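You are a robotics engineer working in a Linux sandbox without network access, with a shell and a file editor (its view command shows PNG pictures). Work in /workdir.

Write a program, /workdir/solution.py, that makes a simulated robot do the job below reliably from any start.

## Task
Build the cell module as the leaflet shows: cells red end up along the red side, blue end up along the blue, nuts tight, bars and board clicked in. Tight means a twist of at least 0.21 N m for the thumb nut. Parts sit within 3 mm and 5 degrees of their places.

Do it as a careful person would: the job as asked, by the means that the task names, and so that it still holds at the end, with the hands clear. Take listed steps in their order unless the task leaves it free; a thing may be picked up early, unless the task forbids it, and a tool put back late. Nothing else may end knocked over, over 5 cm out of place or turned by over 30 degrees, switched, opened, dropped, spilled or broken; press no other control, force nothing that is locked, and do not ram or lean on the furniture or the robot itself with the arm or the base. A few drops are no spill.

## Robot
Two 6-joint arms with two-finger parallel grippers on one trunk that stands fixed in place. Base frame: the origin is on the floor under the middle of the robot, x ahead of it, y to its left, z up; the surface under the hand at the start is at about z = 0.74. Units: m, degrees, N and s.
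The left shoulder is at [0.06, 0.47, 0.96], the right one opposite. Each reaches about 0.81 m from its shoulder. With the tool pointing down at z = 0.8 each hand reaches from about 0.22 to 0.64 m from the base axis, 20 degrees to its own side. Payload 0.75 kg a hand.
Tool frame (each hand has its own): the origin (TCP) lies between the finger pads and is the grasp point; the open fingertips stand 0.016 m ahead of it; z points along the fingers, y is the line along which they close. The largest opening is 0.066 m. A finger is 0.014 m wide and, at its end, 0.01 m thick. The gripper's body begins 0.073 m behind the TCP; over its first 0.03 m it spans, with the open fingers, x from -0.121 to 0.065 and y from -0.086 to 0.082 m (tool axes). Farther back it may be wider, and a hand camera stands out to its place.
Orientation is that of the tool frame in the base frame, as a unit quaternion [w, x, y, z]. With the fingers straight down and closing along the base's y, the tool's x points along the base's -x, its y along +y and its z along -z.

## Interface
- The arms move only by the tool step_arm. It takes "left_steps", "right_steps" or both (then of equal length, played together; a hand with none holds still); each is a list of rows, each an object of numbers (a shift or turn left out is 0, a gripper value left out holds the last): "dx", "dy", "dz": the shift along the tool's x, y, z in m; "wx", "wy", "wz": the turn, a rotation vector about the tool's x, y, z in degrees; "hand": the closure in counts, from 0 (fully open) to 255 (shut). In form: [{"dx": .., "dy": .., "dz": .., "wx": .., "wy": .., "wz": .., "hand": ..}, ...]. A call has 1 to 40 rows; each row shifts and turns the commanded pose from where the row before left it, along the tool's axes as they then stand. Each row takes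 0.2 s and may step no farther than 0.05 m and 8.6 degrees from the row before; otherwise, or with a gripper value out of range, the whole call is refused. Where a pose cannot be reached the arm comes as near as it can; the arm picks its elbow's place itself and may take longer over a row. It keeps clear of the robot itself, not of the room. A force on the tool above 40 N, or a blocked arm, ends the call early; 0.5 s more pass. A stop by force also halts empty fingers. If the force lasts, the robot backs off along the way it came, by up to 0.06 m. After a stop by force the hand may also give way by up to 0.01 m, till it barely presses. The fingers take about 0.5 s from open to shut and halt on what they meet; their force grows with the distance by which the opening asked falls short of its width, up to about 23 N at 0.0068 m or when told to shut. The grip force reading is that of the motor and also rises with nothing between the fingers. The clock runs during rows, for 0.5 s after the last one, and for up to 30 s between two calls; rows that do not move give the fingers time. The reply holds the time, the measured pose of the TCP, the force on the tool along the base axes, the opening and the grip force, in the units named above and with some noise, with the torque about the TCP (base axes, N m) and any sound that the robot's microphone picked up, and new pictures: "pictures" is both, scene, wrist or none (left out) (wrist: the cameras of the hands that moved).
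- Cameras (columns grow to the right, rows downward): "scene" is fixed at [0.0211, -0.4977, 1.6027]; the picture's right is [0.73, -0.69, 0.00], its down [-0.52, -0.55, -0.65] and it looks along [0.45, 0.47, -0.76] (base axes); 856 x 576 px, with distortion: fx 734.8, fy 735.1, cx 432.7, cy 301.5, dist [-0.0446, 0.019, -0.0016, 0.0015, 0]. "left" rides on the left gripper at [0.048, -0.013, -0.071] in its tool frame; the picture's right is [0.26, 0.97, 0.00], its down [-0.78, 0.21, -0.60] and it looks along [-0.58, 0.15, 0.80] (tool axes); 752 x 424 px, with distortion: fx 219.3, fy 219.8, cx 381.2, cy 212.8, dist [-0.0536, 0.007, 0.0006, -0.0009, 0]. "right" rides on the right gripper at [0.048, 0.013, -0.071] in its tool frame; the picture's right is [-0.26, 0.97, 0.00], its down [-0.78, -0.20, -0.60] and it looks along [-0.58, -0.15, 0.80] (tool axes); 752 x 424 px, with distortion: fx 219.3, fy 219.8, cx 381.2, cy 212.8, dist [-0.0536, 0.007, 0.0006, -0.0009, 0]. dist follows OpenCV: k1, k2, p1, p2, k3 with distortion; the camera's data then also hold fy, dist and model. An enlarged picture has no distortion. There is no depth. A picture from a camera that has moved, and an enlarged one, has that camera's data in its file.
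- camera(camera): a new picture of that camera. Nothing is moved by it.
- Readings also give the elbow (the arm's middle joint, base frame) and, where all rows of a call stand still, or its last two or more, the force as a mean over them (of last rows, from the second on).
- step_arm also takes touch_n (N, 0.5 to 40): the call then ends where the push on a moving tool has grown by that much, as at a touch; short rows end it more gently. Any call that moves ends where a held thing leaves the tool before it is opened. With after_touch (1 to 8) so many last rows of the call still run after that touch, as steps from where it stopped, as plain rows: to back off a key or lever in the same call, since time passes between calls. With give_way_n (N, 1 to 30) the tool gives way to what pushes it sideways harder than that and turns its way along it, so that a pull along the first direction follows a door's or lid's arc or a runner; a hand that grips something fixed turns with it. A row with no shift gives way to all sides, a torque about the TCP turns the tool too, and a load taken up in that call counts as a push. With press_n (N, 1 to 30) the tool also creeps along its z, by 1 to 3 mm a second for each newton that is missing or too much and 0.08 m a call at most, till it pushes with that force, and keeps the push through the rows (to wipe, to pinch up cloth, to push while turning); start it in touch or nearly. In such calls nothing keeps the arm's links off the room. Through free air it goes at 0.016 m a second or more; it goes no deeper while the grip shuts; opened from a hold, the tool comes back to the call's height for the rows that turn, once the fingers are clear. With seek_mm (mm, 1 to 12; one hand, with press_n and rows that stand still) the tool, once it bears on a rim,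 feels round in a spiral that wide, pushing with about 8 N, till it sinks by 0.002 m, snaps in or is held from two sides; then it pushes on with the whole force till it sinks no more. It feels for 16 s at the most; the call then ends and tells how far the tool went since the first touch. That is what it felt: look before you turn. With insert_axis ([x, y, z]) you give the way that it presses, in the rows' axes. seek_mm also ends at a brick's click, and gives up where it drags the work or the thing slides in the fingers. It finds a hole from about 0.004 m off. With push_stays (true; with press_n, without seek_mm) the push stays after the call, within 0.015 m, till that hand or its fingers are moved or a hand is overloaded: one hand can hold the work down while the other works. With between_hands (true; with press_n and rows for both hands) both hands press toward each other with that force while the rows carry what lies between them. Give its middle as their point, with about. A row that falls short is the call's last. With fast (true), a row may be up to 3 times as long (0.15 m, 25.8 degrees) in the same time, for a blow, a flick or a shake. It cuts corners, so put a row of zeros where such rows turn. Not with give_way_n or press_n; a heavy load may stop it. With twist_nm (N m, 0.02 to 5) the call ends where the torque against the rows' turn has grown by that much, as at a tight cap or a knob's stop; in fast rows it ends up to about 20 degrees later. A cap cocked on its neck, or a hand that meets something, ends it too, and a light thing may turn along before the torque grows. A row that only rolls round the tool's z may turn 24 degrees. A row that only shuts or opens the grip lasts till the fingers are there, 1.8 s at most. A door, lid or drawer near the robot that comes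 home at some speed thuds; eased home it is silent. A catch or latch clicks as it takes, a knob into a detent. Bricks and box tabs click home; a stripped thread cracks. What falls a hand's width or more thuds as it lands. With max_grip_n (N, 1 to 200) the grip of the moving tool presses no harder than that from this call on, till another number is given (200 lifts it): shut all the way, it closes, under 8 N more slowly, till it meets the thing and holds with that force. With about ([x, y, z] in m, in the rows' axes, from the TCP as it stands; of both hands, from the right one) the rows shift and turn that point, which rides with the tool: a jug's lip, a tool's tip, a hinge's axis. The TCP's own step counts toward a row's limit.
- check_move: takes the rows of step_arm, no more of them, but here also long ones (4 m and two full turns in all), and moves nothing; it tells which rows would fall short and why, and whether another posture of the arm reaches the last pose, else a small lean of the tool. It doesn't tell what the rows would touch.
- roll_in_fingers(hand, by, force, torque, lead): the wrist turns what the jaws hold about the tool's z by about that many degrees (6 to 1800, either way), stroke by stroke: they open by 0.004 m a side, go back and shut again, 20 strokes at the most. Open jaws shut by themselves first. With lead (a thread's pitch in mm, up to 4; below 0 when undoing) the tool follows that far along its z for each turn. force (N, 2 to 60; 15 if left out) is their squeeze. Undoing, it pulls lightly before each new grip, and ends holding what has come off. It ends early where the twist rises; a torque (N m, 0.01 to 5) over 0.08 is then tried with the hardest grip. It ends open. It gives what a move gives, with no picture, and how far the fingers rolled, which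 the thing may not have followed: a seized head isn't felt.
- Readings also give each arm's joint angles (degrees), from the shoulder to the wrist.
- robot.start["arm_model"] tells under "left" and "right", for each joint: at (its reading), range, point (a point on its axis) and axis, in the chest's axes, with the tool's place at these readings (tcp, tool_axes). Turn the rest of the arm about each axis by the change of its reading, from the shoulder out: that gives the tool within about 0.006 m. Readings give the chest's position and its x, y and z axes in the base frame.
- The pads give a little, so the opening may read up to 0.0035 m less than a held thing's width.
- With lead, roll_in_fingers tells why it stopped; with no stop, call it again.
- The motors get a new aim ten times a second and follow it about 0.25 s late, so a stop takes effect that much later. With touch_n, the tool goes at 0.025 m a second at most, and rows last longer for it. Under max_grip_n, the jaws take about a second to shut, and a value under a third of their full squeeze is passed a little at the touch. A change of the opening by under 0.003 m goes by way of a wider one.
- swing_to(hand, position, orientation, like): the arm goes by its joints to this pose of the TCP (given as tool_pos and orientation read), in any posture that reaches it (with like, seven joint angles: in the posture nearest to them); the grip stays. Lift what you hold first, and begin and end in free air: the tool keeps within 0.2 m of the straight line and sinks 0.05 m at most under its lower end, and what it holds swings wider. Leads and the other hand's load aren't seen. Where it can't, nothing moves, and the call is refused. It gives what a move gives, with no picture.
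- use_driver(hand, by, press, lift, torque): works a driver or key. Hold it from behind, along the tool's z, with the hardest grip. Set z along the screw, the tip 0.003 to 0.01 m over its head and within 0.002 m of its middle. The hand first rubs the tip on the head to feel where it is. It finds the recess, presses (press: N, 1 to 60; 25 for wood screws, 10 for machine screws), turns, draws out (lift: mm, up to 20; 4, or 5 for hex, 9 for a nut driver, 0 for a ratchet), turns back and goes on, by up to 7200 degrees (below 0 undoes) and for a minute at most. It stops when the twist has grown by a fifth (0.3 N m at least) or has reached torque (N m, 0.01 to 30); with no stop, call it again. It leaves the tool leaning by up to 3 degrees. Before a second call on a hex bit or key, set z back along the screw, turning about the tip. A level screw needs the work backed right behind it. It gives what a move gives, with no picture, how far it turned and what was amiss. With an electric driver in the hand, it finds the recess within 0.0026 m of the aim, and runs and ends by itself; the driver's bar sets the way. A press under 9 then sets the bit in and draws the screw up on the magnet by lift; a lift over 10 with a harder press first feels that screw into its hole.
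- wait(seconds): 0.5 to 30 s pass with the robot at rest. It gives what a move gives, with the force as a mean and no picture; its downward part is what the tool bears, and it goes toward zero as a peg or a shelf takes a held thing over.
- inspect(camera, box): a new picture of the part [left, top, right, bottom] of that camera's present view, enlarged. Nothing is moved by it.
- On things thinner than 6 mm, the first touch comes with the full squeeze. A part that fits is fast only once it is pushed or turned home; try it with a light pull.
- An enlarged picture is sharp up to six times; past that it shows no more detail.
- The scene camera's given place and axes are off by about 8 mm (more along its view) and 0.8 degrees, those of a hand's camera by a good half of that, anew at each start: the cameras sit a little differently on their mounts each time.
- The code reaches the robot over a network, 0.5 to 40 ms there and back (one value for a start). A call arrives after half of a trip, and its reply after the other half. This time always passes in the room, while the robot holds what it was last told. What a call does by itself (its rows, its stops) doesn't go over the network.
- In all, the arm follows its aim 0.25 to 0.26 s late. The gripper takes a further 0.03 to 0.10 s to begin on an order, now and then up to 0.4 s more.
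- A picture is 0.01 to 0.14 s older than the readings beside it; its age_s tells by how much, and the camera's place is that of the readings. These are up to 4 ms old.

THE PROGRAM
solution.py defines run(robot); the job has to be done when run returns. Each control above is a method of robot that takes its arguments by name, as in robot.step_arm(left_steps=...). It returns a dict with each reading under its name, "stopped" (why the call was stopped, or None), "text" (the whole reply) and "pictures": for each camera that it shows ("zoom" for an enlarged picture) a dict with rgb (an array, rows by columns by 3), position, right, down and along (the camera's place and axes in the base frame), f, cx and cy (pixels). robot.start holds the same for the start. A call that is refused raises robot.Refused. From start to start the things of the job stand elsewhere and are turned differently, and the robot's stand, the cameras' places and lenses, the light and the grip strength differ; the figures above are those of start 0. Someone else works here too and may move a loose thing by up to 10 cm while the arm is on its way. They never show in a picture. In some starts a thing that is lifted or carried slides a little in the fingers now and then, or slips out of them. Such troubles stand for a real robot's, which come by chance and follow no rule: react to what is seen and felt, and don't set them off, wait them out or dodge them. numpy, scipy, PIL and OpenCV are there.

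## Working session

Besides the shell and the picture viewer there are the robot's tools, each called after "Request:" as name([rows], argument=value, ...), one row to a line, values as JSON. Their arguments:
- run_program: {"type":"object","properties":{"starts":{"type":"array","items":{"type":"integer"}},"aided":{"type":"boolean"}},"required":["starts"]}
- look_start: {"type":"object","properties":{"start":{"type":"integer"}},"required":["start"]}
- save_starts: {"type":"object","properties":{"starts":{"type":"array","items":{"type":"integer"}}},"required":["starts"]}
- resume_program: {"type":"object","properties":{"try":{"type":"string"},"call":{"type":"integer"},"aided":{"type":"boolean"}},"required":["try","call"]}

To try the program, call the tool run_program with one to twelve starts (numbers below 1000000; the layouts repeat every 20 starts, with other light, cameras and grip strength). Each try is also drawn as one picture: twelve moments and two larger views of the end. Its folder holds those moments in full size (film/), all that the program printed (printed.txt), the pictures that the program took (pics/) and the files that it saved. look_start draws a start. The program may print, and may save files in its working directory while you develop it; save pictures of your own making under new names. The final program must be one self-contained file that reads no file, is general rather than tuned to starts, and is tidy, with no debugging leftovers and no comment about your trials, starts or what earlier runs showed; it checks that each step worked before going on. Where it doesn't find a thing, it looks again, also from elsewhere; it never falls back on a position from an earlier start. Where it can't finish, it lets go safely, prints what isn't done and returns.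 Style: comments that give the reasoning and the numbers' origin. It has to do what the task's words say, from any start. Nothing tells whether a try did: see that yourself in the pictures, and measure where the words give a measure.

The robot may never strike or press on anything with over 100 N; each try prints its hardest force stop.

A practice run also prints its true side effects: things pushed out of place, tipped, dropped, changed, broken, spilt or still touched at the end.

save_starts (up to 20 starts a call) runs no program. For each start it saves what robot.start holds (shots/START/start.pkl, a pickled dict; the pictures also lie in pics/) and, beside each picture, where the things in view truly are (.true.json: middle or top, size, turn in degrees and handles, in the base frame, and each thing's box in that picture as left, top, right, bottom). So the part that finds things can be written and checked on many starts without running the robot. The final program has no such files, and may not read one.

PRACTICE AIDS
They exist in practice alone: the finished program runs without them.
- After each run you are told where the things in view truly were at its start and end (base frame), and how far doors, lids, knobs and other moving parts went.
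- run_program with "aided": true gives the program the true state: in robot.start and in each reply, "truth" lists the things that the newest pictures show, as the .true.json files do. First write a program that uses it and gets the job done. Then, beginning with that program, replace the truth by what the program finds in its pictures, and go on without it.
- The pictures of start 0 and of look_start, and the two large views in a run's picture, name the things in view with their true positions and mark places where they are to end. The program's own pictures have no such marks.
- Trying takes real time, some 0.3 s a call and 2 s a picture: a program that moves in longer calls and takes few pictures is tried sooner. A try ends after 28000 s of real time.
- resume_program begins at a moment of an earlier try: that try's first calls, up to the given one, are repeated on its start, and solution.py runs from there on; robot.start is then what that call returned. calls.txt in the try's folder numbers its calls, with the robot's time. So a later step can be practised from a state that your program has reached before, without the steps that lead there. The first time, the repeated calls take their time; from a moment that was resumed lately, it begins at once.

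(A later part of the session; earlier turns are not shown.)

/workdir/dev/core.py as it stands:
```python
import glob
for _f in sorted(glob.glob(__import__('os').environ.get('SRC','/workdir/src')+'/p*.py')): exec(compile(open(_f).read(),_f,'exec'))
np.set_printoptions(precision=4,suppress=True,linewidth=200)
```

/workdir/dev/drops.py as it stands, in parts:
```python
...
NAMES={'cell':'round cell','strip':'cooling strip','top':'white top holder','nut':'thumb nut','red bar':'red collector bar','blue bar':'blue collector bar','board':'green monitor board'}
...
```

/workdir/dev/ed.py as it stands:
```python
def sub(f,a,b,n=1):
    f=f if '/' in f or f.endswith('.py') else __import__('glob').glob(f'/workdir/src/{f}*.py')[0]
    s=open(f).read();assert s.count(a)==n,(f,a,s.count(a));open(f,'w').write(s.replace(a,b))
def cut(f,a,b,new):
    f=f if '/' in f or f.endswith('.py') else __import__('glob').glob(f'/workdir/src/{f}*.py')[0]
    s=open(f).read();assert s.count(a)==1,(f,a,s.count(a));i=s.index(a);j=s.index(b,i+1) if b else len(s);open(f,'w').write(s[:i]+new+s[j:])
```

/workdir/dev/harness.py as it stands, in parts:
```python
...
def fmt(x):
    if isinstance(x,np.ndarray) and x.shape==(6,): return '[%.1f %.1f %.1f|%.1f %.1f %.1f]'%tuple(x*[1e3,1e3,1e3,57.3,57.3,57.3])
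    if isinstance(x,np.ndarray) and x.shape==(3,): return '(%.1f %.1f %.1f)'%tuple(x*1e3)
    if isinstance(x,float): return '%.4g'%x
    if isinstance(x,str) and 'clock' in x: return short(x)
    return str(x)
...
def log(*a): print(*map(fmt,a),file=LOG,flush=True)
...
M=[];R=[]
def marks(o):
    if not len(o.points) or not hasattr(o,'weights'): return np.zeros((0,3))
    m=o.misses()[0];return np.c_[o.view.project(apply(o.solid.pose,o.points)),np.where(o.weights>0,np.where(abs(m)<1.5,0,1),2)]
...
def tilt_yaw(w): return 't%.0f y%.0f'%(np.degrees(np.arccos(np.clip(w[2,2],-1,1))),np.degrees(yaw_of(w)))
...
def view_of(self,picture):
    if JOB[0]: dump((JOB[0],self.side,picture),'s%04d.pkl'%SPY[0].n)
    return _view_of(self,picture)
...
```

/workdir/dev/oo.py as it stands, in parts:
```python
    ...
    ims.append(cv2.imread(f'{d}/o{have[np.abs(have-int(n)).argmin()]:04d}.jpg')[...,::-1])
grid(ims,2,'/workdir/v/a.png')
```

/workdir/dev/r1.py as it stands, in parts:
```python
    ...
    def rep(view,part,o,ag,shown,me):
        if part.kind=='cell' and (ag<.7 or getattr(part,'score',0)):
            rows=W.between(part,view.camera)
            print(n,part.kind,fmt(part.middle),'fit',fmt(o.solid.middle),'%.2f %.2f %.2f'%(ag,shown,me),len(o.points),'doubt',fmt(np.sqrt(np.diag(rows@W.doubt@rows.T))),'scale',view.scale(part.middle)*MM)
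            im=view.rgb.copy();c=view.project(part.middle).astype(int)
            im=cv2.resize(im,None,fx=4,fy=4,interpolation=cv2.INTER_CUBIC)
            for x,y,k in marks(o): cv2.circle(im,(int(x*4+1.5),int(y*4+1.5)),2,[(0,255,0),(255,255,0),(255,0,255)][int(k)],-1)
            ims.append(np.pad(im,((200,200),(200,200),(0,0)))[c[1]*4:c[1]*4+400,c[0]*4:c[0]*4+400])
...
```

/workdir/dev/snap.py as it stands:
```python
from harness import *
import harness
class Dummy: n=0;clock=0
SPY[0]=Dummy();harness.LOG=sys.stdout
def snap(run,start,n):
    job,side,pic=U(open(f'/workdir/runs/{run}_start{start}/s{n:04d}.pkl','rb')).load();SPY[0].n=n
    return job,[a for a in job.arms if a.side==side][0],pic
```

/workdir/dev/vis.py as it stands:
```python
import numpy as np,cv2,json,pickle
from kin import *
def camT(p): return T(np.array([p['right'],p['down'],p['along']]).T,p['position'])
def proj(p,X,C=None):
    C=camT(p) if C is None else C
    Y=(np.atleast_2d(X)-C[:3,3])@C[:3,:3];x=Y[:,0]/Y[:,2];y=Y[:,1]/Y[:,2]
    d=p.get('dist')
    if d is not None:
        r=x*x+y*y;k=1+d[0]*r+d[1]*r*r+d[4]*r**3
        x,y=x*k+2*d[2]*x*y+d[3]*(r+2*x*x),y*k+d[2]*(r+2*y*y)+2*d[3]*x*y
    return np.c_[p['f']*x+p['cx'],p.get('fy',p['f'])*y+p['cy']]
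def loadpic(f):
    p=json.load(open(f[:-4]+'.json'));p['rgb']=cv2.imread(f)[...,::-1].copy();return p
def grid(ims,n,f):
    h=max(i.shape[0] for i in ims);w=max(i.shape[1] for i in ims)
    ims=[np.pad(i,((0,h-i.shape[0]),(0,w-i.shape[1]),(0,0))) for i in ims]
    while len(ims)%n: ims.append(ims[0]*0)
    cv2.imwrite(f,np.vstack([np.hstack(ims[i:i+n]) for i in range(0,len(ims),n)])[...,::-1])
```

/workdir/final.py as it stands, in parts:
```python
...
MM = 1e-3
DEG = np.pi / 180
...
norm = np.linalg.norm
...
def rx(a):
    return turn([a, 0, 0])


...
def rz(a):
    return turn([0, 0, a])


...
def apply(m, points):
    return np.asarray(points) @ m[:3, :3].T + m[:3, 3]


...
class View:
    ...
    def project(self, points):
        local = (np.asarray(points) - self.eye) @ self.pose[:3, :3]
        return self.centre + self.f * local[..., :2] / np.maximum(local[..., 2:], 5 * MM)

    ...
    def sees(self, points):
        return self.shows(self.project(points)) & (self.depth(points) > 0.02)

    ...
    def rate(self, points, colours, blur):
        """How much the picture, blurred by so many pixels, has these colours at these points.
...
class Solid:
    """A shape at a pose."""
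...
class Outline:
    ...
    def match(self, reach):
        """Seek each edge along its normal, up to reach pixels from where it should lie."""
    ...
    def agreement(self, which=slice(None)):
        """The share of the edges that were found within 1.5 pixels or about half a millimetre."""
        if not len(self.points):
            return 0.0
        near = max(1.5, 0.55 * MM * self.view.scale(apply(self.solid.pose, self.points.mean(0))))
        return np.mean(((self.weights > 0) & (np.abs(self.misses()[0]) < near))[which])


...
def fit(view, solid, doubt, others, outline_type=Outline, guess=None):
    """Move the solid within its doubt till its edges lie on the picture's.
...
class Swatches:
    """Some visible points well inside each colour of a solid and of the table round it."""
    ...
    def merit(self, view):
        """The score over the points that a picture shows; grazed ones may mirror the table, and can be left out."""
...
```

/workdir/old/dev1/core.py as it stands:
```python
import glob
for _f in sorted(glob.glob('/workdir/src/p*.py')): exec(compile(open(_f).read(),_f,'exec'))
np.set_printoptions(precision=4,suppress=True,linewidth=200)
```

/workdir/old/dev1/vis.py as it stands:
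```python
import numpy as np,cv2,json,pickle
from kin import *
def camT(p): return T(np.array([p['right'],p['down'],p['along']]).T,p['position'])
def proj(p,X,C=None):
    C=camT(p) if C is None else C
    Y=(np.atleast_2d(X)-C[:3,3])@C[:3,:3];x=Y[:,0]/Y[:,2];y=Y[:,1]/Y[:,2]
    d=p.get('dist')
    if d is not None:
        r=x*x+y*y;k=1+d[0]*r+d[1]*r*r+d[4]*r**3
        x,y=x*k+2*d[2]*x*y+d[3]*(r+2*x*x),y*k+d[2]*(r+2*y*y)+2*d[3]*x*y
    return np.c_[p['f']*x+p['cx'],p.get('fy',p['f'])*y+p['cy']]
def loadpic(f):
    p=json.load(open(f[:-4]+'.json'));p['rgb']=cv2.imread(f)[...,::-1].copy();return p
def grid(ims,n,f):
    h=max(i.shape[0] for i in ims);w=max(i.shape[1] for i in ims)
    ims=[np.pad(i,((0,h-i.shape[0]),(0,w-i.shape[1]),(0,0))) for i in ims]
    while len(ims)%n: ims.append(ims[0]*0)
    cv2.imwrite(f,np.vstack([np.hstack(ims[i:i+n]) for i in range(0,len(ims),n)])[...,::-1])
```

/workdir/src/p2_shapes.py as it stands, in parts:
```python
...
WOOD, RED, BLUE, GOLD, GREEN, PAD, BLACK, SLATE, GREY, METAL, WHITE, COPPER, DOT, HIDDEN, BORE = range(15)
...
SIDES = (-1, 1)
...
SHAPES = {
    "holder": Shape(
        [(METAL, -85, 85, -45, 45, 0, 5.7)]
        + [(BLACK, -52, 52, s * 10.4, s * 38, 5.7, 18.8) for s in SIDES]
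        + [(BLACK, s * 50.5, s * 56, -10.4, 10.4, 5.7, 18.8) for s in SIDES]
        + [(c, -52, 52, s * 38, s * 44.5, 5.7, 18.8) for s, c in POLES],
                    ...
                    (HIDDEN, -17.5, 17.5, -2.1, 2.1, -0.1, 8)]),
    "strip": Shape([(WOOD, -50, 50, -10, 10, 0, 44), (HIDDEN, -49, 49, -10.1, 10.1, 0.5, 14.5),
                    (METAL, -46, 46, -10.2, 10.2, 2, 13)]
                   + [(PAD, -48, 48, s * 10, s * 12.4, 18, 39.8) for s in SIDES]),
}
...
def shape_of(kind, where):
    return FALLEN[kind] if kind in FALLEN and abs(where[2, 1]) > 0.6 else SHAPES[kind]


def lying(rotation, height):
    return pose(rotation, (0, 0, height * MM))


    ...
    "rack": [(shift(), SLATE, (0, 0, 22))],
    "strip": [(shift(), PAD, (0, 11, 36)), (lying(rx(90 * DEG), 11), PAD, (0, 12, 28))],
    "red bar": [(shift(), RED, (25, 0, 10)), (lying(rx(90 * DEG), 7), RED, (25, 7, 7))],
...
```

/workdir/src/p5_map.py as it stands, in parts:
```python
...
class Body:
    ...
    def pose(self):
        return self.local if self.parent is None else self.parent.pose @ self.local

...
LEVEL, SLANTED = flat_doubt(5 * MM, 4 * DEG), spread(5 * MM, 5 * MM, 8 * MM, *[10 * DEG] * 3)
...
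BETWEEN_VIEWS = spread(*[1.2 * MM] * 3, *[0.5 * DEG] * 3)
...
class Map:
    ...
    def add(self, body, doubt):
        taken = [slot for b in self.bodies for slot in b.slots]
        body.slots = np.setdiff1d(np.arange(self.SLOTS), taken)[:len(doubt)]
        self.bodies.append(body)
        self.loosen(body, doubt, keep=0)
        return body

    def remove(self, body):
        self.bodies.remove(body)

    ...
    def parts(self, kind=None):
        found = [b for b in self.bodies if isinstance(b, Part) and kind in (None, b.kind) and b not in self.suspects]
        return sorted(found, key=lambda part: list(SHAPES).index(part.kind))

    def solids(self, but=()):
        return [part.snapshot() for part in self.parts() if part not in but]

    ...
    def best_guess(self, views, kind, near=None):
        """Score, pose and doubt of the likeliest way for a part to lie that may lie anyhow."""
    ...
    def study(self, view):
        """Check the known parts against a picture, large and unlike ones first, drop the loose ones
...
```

```bash
cd /workdir/dev; cat > t19.py <<'E'
"""offline test of the fallen-part recogniser on a drop run's snapshots"""
from snap import *
import glob,io,ast
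from drops import NAMES
os.chdir('/tmp');harness.show=lambda v:None
run=sys.argv[1];out=sys.stdout
for start in sys.argv[2:]:
    d=f'/workdir/runs/{run}_start{start}';L=open(d+'/log.txt').read().split('\n');have=sorted(int(f[-8:-4]) for f in glob.glob(d+'/s0*.pkl')+glob.glob(d+'/s1*.pkl'))
    ev=[];n=0;cur=None
    for l in L:
        m=re.match(r'(\d+) t=',l)
        if m: n=int(m.group(1))
        if l.startswith('DROP'): cur=dict(kind=re.match(r'DROP (.*?) [\d.]+ \(',l).group(1),n=n,T=None,end=None);ev.append(cur)
        elif cur and cur['end'] is None:
            if 'TRUTH' in l and cur['T'] is None:
                w=cur['kind'].split()[-1];w={'top':'holder'}.get(w,w);T=re.findall(w+r'(\[.*?\]) t(\S+) y(\S+)',l)
                if T and (w not in('nut','bar') or len(T)==1 or 1): cur['T']=[(np.array(ast.literal_eval(a)),float(b),float(c)) for a,b,c in T]
            if ' took ' in l or ' shove ' in l or l.startswith('SKIP'): cur['end']=n
    for e in ev:
        if not e['T'] or not e['end']: continue
        T=[t for t in e['T'] if t[1]>5 and t[0][2]>.7] or [t for t in e['T'] if e['kind'] in('board','strip')]
        if not T: continue
        T=T[-1];kind=e['kind'];views=[];harness.LOG=io.StringIO()
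        for n in [n for n in have if e['n']+3<n<e['end']][:8]:
            job,arm,pic=snap(run,start,n);w=job.world
            for p in w.parts(kind):
                if p.parent is None and norm(p.middle-T[0])<.06: w.remove(p)
            w.tumbled.add(kind);v=arm.view_of(pic);w.study(v)
            if v.sees(T[0][None]+np.array([[.01,0,0],[-.01,0,0],[0,.01,0],[0,-.01,0]])).all(): views.append((v,w,n))
        if not views: print(start,kind,'no view',T);continue
        def res(vs,near):
            t=time.time();s,where,doubt=vs[-1][1].best_guess([v[0] for v in vs],kind,near)
            if where is None: return 'none'
            return '%.2f%s %s %s %.0fs'%(s,'RS'[doubt is SLANTED],fmt(apply(where,SHAPES[kind].middle)-T[0]),harness.tilt_yaw(where),time.time()-t)
        print(start,kind,[v[2] for v in views[:3]],'T',T[0],'t%.0f y%.0f'%T[1:],'| 1:',res(views[:1],None),'| n:',res(views[:3],T[0]) if len(views)>1 else '',flush=True)
E
(timeout 570 python t19.py 024 100 101 102 103 104 105 > /tmp/m1.txt 2>&1 &  timeout 570 python t19.py 024 106 107 108 109 110 111 > /tmp/m2.txt 2>&1; wait); cat /tmp/m1.txt /tmp/m2.txt | cut -c1-220
```

```text
100 strip [43, 46, 48] T [0.492 0.138 0.752] t90 y38 | 1: 1.77S (-3.1 -3.9 17.4) t93 y-144 19s | n: 1.19S (-3.8 -5.8 20.6) t93 y-143 45s
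100 board no view (array([ 0.507, -0.183,  0.764]), 15.0, -89.0)
101 strip no view (array([ 0.574, -0.137,  0.752]), 90.0, 155.0)
101 cell [254] T [0.513 0.319 0.751] t90 y26 | 1: 1.87R (0.4 1.8 -0.6) t90 y-153 0s | n: 
101 cell [418, 421, 423] T [0.513 0.319 0.751] t90 y26 | 1: 1.97R (-105.6 5.9 29.0) t0 y1 1s | n: 1.79R (2.2 1.4 -0.9) t90 y-153 12s
101 board [1393, 1396, 1398] T [ 0.517 -0.029  0.75 ] t118 y-96 | 1: 1.79S (-12.1 -3.4 18.7) t135 y110 6s | n: 1.19R (-1.7 0.9 -6.4) t90 y85 31s
102 strip [42, 45, 47] T [0.578 0.184 0.773] t14 y-149 | 1: 1.88S (5.6 2.8 -5.5) t12 y-149 17s | n: 1.84S (2.4 1.9 0.6) t14 y-149 40s
102 cell [174, 177] T [0.586 0.235 0.751] t90 y-97 | 1: 1.73R (4.3 0.3 -0.6) t90 y-97 3s | n: 1.76R (4.4 1.3 -0.7) t90 y-96 8s
102 blue bar [880] T [ 0.534 -0.402  0.747] t90 y43 | 1: 1.80R (0.9 2.2 0.0) t90 y-137 15s | n: 
102 board no view (array([ 0.565, -0.16 ,  0.768]), 20.0, -86.0)
103 strip [43, 46, 48] T [0.548 0.111 0.752] t90 y-4 | 1: 1.66R (2.0 -5.3 -0.9) t90 y175 18s | n: 1.63R (0.9 -6.7 -0.3) t90 y175 39s
103 board no view (array([ 0.596, -0.209,  0.746]), 100.0, -58.0)
104 strip [46, 51, 53] T [ 0.363 -0.073  0.762] t0 y132 | 1: 1.96R (1.0 0.0 0.0) t0 y132 1s | n: 1.99R (1.1 -0.2 0.0) t0 y132 8s
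104 board [1294, 1299] T [0.6   0.034 0.764] t15 y-104 | 1: 2.00R (7.4 -6.4 -0.4) t0 y77 1s | n: 1.95R (6.6 -4.8 -0.3) t0 y74 3s
105 strip [43, 48] T [0.579 0.028 0.762] t0 y115 | 1: 1.96R (-4.5 -7.0 0.0) t0 y114 1s | n: 1.99R (-4.8 -5.0 0.1) t0 y-66 4s
105 cell [151, 154] T [0.595 0.233 0.751] t90 y110 | 1: 1.96R (-108.0 -144.0 24.0) t0 y-2 1s | n: 1.80R (0.9 -4.3 -0.8) t90 y109 2s
105 cell [506, 509, 511] T [0.589 0.23  0.751] t90 y110 | 1: 1.83R (1.2 -4.9 -0.6) t90 y109 1s | n: 1.89R (0.6 -4.1 -0.8) t90 y109 3s
105 board [810, 813, 815] T [ 0.606 -0.216  0.764] t0 y-83 | 1: 1.59S (0.5 -2.1 2.7) t101 y-140 9s | n: 1.68R (-4.7 -4.7 -0.4) t0 y-84 19s
106 strip [44, 47, 49] T [ 0.6   -0.371  0.762] t0 y-61 | 1: 1.99R (-8.8 -8.9 0.1) t0 y-62 2s | n: 2.00R (-7.9 -8.7 0.1) t0 y118 7s
106 cell [440] T [0.441 0.338 0.751] t90 y-96 | 1: 1.87R (9.0 -3.0 -0.6) t90 y84 1s | n: 
106 cell [517, 520, 522] T [0.472 0.336 0.751] t90 y-95 | 1: 1.89R (7.5 -5.5 -0.6) t90 y84 0s | n: 1.84R (6.8 -5.4 -0.9) t90 y84 4s
106 board [814, 817, 819] T [ 0.641 -0.173  0.764] t0 y-76 | 1: 1.94R (0.2 -8.2 -0.4) t0 y-77 1s | n: 1.83R (-0.3 -7.6 -0.3) t0 y-77 3s
107 strip [44, 47, 49] T [ 0.557 -0.123  0.762] t0 y-37 | 1: 1.91R (-5.4 -4.3 0.1) t0 y143 1s | n: 1.96R (-5.3 -4.4 0.1) t0 y-37 9s
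107 cell [94, 96, 98] T [0.38  0.073 0.785] t36 y-63 | 1: 1.90R (40.1 42.7 -5.0) t0 y0 1s | n: 1.94R (40.2 42.9 -5.0) t0 y-9 6s
107 cell [266] T [0.381 0.073 0.785] t36 y-63 | 1: 1.85R (-15.4 33.8 -4.9) t0 y-0 1s | n: 
107 red bar [795, 798] T [ 0.377 -0.246  0.747] t90 y82 | 1: 1.85R (-8.8 -4.5 0.0) t90 y81 2s | n: 1.76R (-8.8 -3.8 0.1) t90 y81 22s
107 board [916, 919, 921] T [ 0.519 -0.283  0.769] t18 y-91 | 1: 1.96R (-8.7 -2.0 -5.4) t0 y93 0s | n: 1.72S (-9.9 -7.1 1.6) t16 y-90 28s
108 strip [43, 46, 48] T [0.553 0.207 0.762] t0 y71 | 1: 2.02R (2.2 1.0 0.0) t0 y-108 2s | n: 1.59R (1.1 3.9 0.1) t0 y-109 40s
108 cell [382] T [0.456 0.349 0.751] t90 y134 | 1: 1.84R (4.1 2.9 -0.6) t90 y134 0s | n: 
108 cell no view (array([0.457, 0.349, 0.751]), 90.0, -45.0)
108 nut [666, 669, 671] T [ 0.489 -0.18   0.755] t90 y-87 | 1: 1.85R (2.4 1.8 0.2) t90 y102 1s | n: 1.86R (2.0 2.3 0.2) t90 y95 4s
108 board [1205, 1208, 1210] T [ 0.618 -0.107  0.764] t15 y-65 | 1: 2.00R (4.2 3.2 -0.3) t0 y115 1s | n: 1.94R (4.1 3.1 -0.2) t0 y115 6s
109 strip [42, 45, 47] T [0.513 0.047 0.762] t0 y-102 | 1: 1.97R (-6.8 6.4 0.1) t0 y78 1s | n: 1.95R (-6.7 4.9 0.0) t0 y78 7s
109 board no view (array([ 0.605, -0.036,  0.743]), 90.0, 9.0)
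110 strip [46, 51, 53] T [0.469 0.003 0.762] t0 y17 | 1: 1.96R (-2.0 7.6 0.0) t0 y18 1s | n: 1.98R (-3.5 7.7 0.0) t0 y-162 8s
110 blue bar no view (array([ 0.626, -0.127,  0.747]), 90.0, 105.0)
110 board [1073, 1076] T [ 0.603 -0.238  0.764] t0 y-55 | 1: 2.01R (9.1 13.3 -0.4) t0 y126 0s | n: 2.00R (7.9 14.3 -0.4) t0 y-54 2s
111 strip [43, 46, 48] T [0.565 0.007 0.762] t0 y-28 | 1: 1.92R (-5.5 4.1 0.1) t0 y152 1s | n: 1.93R (-4.9 2.9 0.1) t0 y-28 7s
111 cell [377] T [0.265 0.127 0.75 ] t90 y-136 | 1: 1.57R (-5.8 0.4 0.5) t90 y43 3s | n: 
111 board [781, 784, 786] T [ 0.618 -0.193  0.764] t15 y-111 | 1: 1.94R (-0.4 4.7 -0.3) t0 y70 1s | n: 1.62R (-0.3 3.5 -0.4) t0 y-111 26s
```

```bash
cd /workdir/dev; cat > t20.py <<'E'
"""t20.py run start kind x y z n1 n2 .. : show the best guess in each view"""
from snap import *
from vis import grid
import io
os.chdir('/tmp');harness.show=lambda v:None
run,start,kind=sys.argv[1:4];T=np.array(sys.argv[4:7],float);views=[]
for n in map(int,sys.argv[7:]):
    job,arm,pic=snap(run,start,n);w=job.world
    for p in w.parts(kind):
        if p.parent is None and norm(p.middle-T)<(.03 if kind=='cell' else .06): w.remove(p)
    w.tumbled.add(kind);v=arm.view_of(pic);w.study(v);views.append(v)
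ims=[]
def draw(v,where,doubt):
    s=Solid(shape_of(kind,where),where);o=fit(v,s,doubt,w.solids())[0];sw=Swatches(s,w.solids(),v.eye,30)
    c=v.project(T);S=3;M=np.array([[S,0,376-S*c[0]],[0,S,210-S*c[1]]]);im=cv2.warpAffine(v.rgb,M,(752,420))
    for x,y,k in harness.marks(o): cv2.circle(im,(int(M[0,2]+S*x),int(M[1,2]+S*y)),2,[(0,255,0),(255,255,0),(255,0,255)][int(k)],-1)
    for (x,y),r in zip(v.project(sw.points),v.rate(sw.points,sw.colours,1)): cv2.drawMarker(im,(int(M[0,2]+S*x),int(M[1,2]+S*y)),(0,255,255) if r>.4 else (255,0,0),0,5)
    cv2.putText(im,'%.2f %.2f'%(o.agreement(),sw.merit(v)),(5,20),0,.7,(0,0,255),2);ims.append(im)
for v in views:
    s,where,doubt=w.best_guess([v],kind,T)
    if where is not None: draw(v,where,BETWEEN_VIEWS)
if len(views)>1:
    s,where,doubt=w.best_guess(views,kind,T)
    for v in views: draw(v,where,BETWEEN_VIEWS)
grid(ims,2,'/workdir/v/a.png')
E
python t20.py 024 100 strip .492 .138 .752 43 46 48; cd ..; dev/W 024 100 36 66
```

```text
   look#46 2 rack=0.69/0.75/0.4 
   look#48 1 rack=0.46/0.74/0.2 
   ranked#48 strip x1 1.77S(488.9 134.1 769.4)t93 y-144 1.76S(488.8 133.7 773.3)t98 y-144
   ranked#48 strip x1 1.73S(487.5 129.4 772.6)t91 y-142 1.72S(488.9 130.3 771.5)t91 y-142
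   ranked#48 strip x1 1.76R(514.6 66.7 751.2)t90 y-144 1.66R(501.1 72.0 751.1)t90 y36
   ranked#48 strip x3 1.19S(488.2 132.2 772.6)t93 y-143 1.18S(488.2 132.2 772.2)t92 y-143 1.18S(488.2 132.1 773.0)t93 y-143 1.17S(488.4 132.2 772.3)t93 y-143
36 t=110 took strip [0.4 1.4 -2.4|-0.1 -0.1 0.3] 0.0243
   look#38 2 rack=0.61/0.91/0.2 strip=1.00/0.94/0.7 
DROP strip 0.08 (525.1 105.5 782.4)
39 t=116 TROUBLE the strip slipped out of the left hand
   TRUTH strip[0.492, 0.138, 0.752] t90 y38.0
   ranked#43 1.61:w1(470.0 164.3 751.0) 1.52:w32(502.5 121.5 794.3) 1.33:w1(453.6 152.2 751.0) 1.17:w18(455.3 147.2 789.7)
   look#43 11 +strip=0.84/0.78/1.0 
43 t=122 searched []
43 t=122 fetch strip left 0 cost 16.7 (483.4 146.7 751.0)
   TRUTH strip[0.511, 0.06, 0.752] t90 y36.0
   ranked#48 1.85:w1(472.4 77.4 751.0) 1.81:w1(488.6 89.2 751.0) 1.07:w1(522.3 36.5 751.0) 1.04:w1(506.8 25.0 750.9)
   look#48 1 strip=0.02/0.14/1.0 ('GONE', ['strip'])
48 t=159 TROUBLE the strip was no longer where it had been seen
   ranked#51 1.78:w1(488.2 87.5 751.0) 1.72:w20(484.5 88.6 767.0) 1.68:w30(526.1 38.6 766.9) 1.65:w22(483.2 88.9 765.8)
   look#51 9 +strip=0.96/0.82/1.0 
51 t=167 searched []
51 t=167 fetch strip left 16 cost 15.57 (501.1 69.6 751.0)
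60 t=195 took strip [4.3 6.7 12.0|-1.5 0.3 0.5] 0.0265
61 t=196 TROUBLE the strip wasn't between the fingers
62 t=199 fetch strip right 40 cost 16.85 (502.8 70.7 751.1)
   TRUTH strip[0.517, 0.055, 0.752] t90 y35.0
   ranked#66 1.74:w1(497.9 83.7 751.0) 1.70:w1(533.3 34.5 750.8) 1.56:w20(459.9 55.0 787.3) 1.55:w44(491.1 78.5 783.4)
   look#66 9 strip=0.04/0.68/0.7 +strip=0.98/0.79/0.8 ('GONE', ['strip'])
66 t=218 TROUBLE the strip was no longer where it had been seen
```

View /workdir/v/a.png

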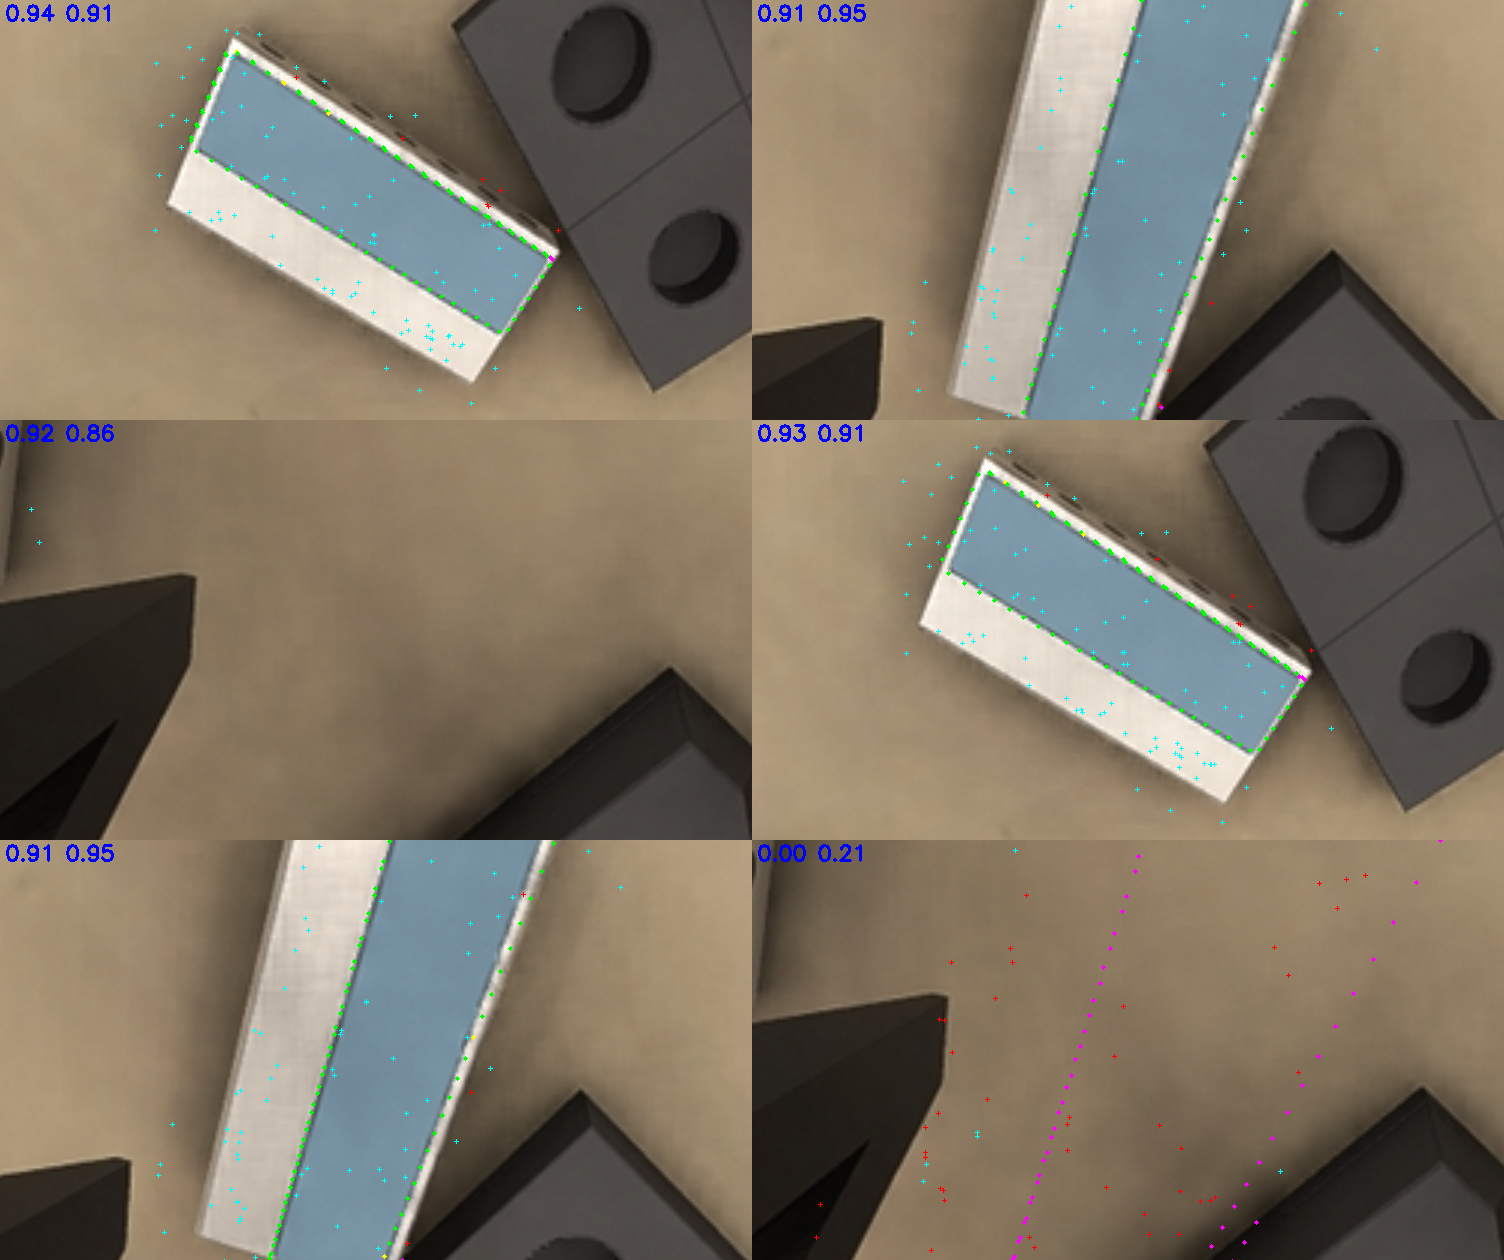

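```bash
cd /workdir/dev; cat > /tmp/x.py <<'E'
from snap import *
import harness
harness.show=lambda v:None
ims=[]
for st,n,T,yaw in ((100,43,(.492,.138),38),(103,43,(.548,.111),-4),(101,43,(.574,-.137),155),(100,51,(.511,.06),36)):
    job,arm,pic=snap('024',st,n);job.world.tumbled.add('strip');v=arm.view_of(pic);job.world.study(v)
    X,Y=np.meshgrid(np.linspace(-70,70,701),np.linspace(40,-40,401))
    P=apply(pose(rz(yaw*DEG),(*T,.764)),np.stack([X,Y,0*X],-1)*MM)
    im=cv2.remap(v.rgb,v.project(P).astype(np.float32),None,cv2.INTER_CUBIC)
    for k in range(0,701,50): im[k:k+1,::4]=0;im[::4,k]=0
    ims.append(im)
cv2.imwrite('/workdir/v/a.png',np.vstack([np.hstack(ims[:2]),np.hstack(ims[2:])])[...,::-1])
E
PYTHONPATH=$PYTHONPATH:/workdir/dev python /tmp/x.py
```

```text
(no output)
```

View /workdir/v/a.png

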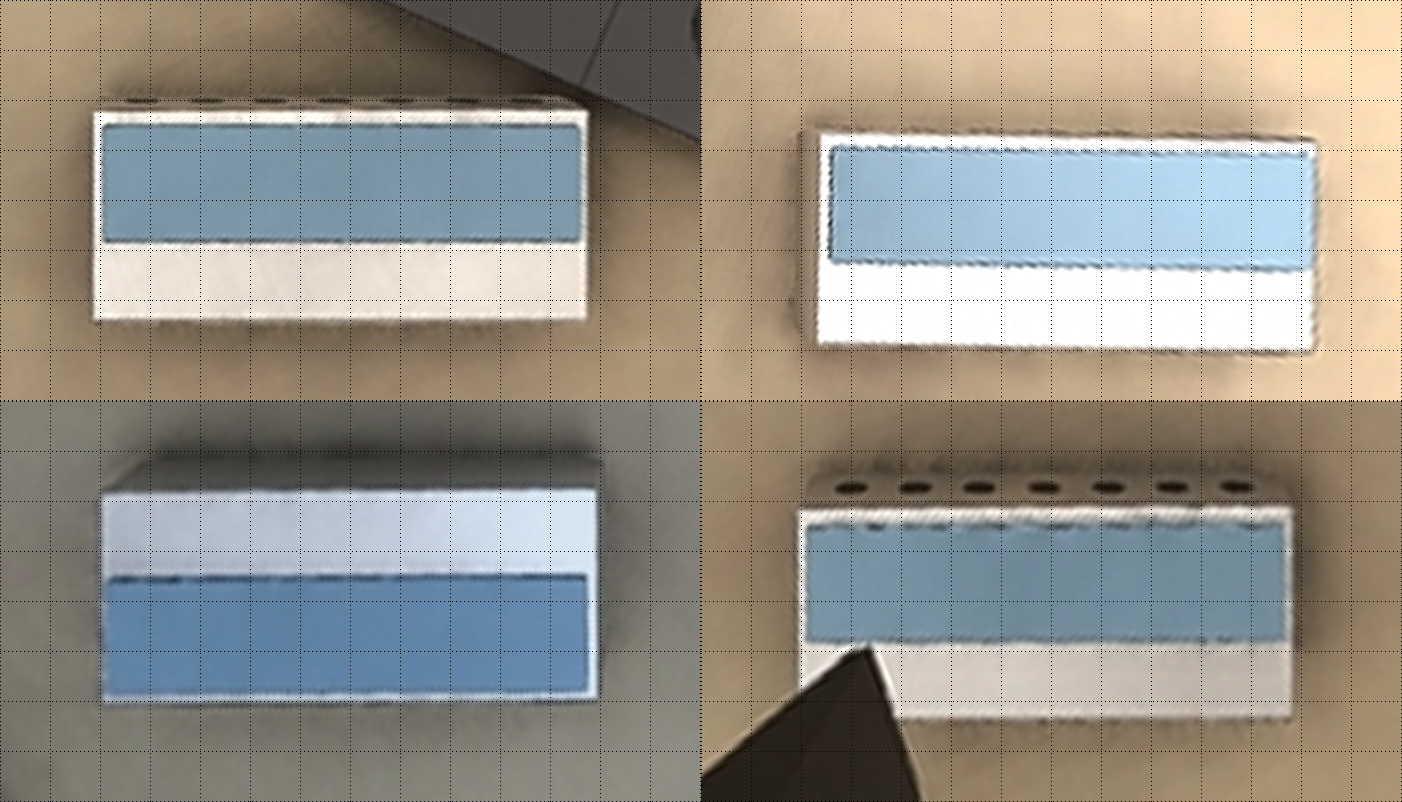

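```bash
cd /workdir; cat > /tmp/e.py <<'E'
from ed import *
sub('p2','''(HIDDEN, -49, 49, -10.1, 10.1, 0.5, 14.5),
                    (METAL, -46, 46, -10.2, 10.2, 2, 13)]
                   + [(PAD, -48, 48, s * 10, s * 12.4, 18, 39.8) for s in SIDES]),''','''(HIDDEN, -49, 49, -10.1, 10.1, 0.5, 13),
                    (METAL, -46, 46, -10.2, 10.2, 1.5, 12.5)]
                   + [(PAD, -48, 48, s * 10, s * 12, 16, 40) for s in SIDES]),''')
sub('p2','lying(rx(90 * DEG), 11), PAD','lying(rx(90 * DEG), 12), PAD')
sub('/workdir/dev/t19.py','norm(p.middle-T[0])<.06',"norm(p.middle-T[0])<(.03 if kind=='cell' else .06)")
E
PYTHONPATH=dev python /tmp/e.py; cd dev; python t20.py 024 100 strip .492 .138 .752 43 46 | grep ranked;  python t20.py 024 103 strip .548 .111 .752 43 46 48| grep ranked; python t20.py 024 107 cell .38 .073 .785 94 96 98 | grep ranked; cp ../v/a.png ../v/b.png; python t20.py 024 101 board .517 -.029 .75 1393 1396 1398 | grep ranked
```

```text
   ranked#46 strip x1 1.80R(489.3 134.5 752.1)t90 y-143 1.77S(488.8 136.2 763.0)t88 y-144
   ranked#46 strip x1 1.76R(492.6 135.5 752.0)t90 y-142 1.74R(491.8 134.9 752.0)t90 y-142
   ranked#46 strip x2 1.79R(491.5 135.2 752.3)t90 y-142 1.78R(491.3 135.0 752.3)t90 y-142 1.75R(491.2 135.0 752.4)t90 y-142 1.75R(490.9 134.7 752.3)t90 y-142
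   ranked#48 strip x1 1.74R(549.5 105.4 752.1)t90 y175 1.70R(548.6 105.3 752.1)t90 y175
   ranked#48 strip x1 1.87R(549.7 103.6 752.0)t90 y176 1.80R(550.9 103.5 752.0)t90 y175
   ranked#48 strip x1 1.93R(550.9 104.6 752.0)t90 y175 1.39R(520.9 107.2 752.0)t90 y175
   ranked#48 strip x3 1.87R(550.3 104.5 752.3)t90 y175 1.85R(550.5 104.5 752.3)t90 y175 1.82R(550.4 104.4 752.3)t90 y175 1.82R(550.5 104.4 752.3)t90 y175
   ranked#98 cell x1 1.74S(378.6 70.7 782.0)t36 y174 1.69S(381.6 73.0 765.8)t59 y178
   ranked#98 cell x1 1.73S(360.9 102.4 793.7)t14 y129 1.68S(356.5 93.7 775.5)t26 y124
   ranked#98 cell x1 1.92R(355.6 150.3 780.1)t0 y-0 1.72R(364.5 104.9 780.1)t0 y-0
   ranked#98 cell x3 1.82S(377.7 71.0 786.1)t35 y179 1.78R(365.4 106.4 780.1)t0 y-1 1.76S(377.9 71.6 784.0)t39 y178 1.75R(355.2 151.5 780.1)t0 y2
   ranked#1398 board x1 1.79S(504.9 -32.4 768.7)t135 y110 1.75S(503.9 -33.3 771.5)t134 y111
   ranked#1398 board x1 1.55S(516.6 -35.0 758.1)t75 y-171 1.40S(516.3 -30.6 753.3)t32 y128
   ranked#1398 board x1 1.28S(525.7 -20.2 750.8)t89 y-134 1.27S(519.0 -39.9 757.8)t127 y131
   ranked#1398 board x3 1.19R(515.3 -28.1 743.6)t90 y85 1.13R(518.9 -25.0 743.4)t90 y68 1.11S(517.5 -28.5 750.0)t81 y-178 1.10S(518.6 -34.2 759.0)t82 y-177
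```

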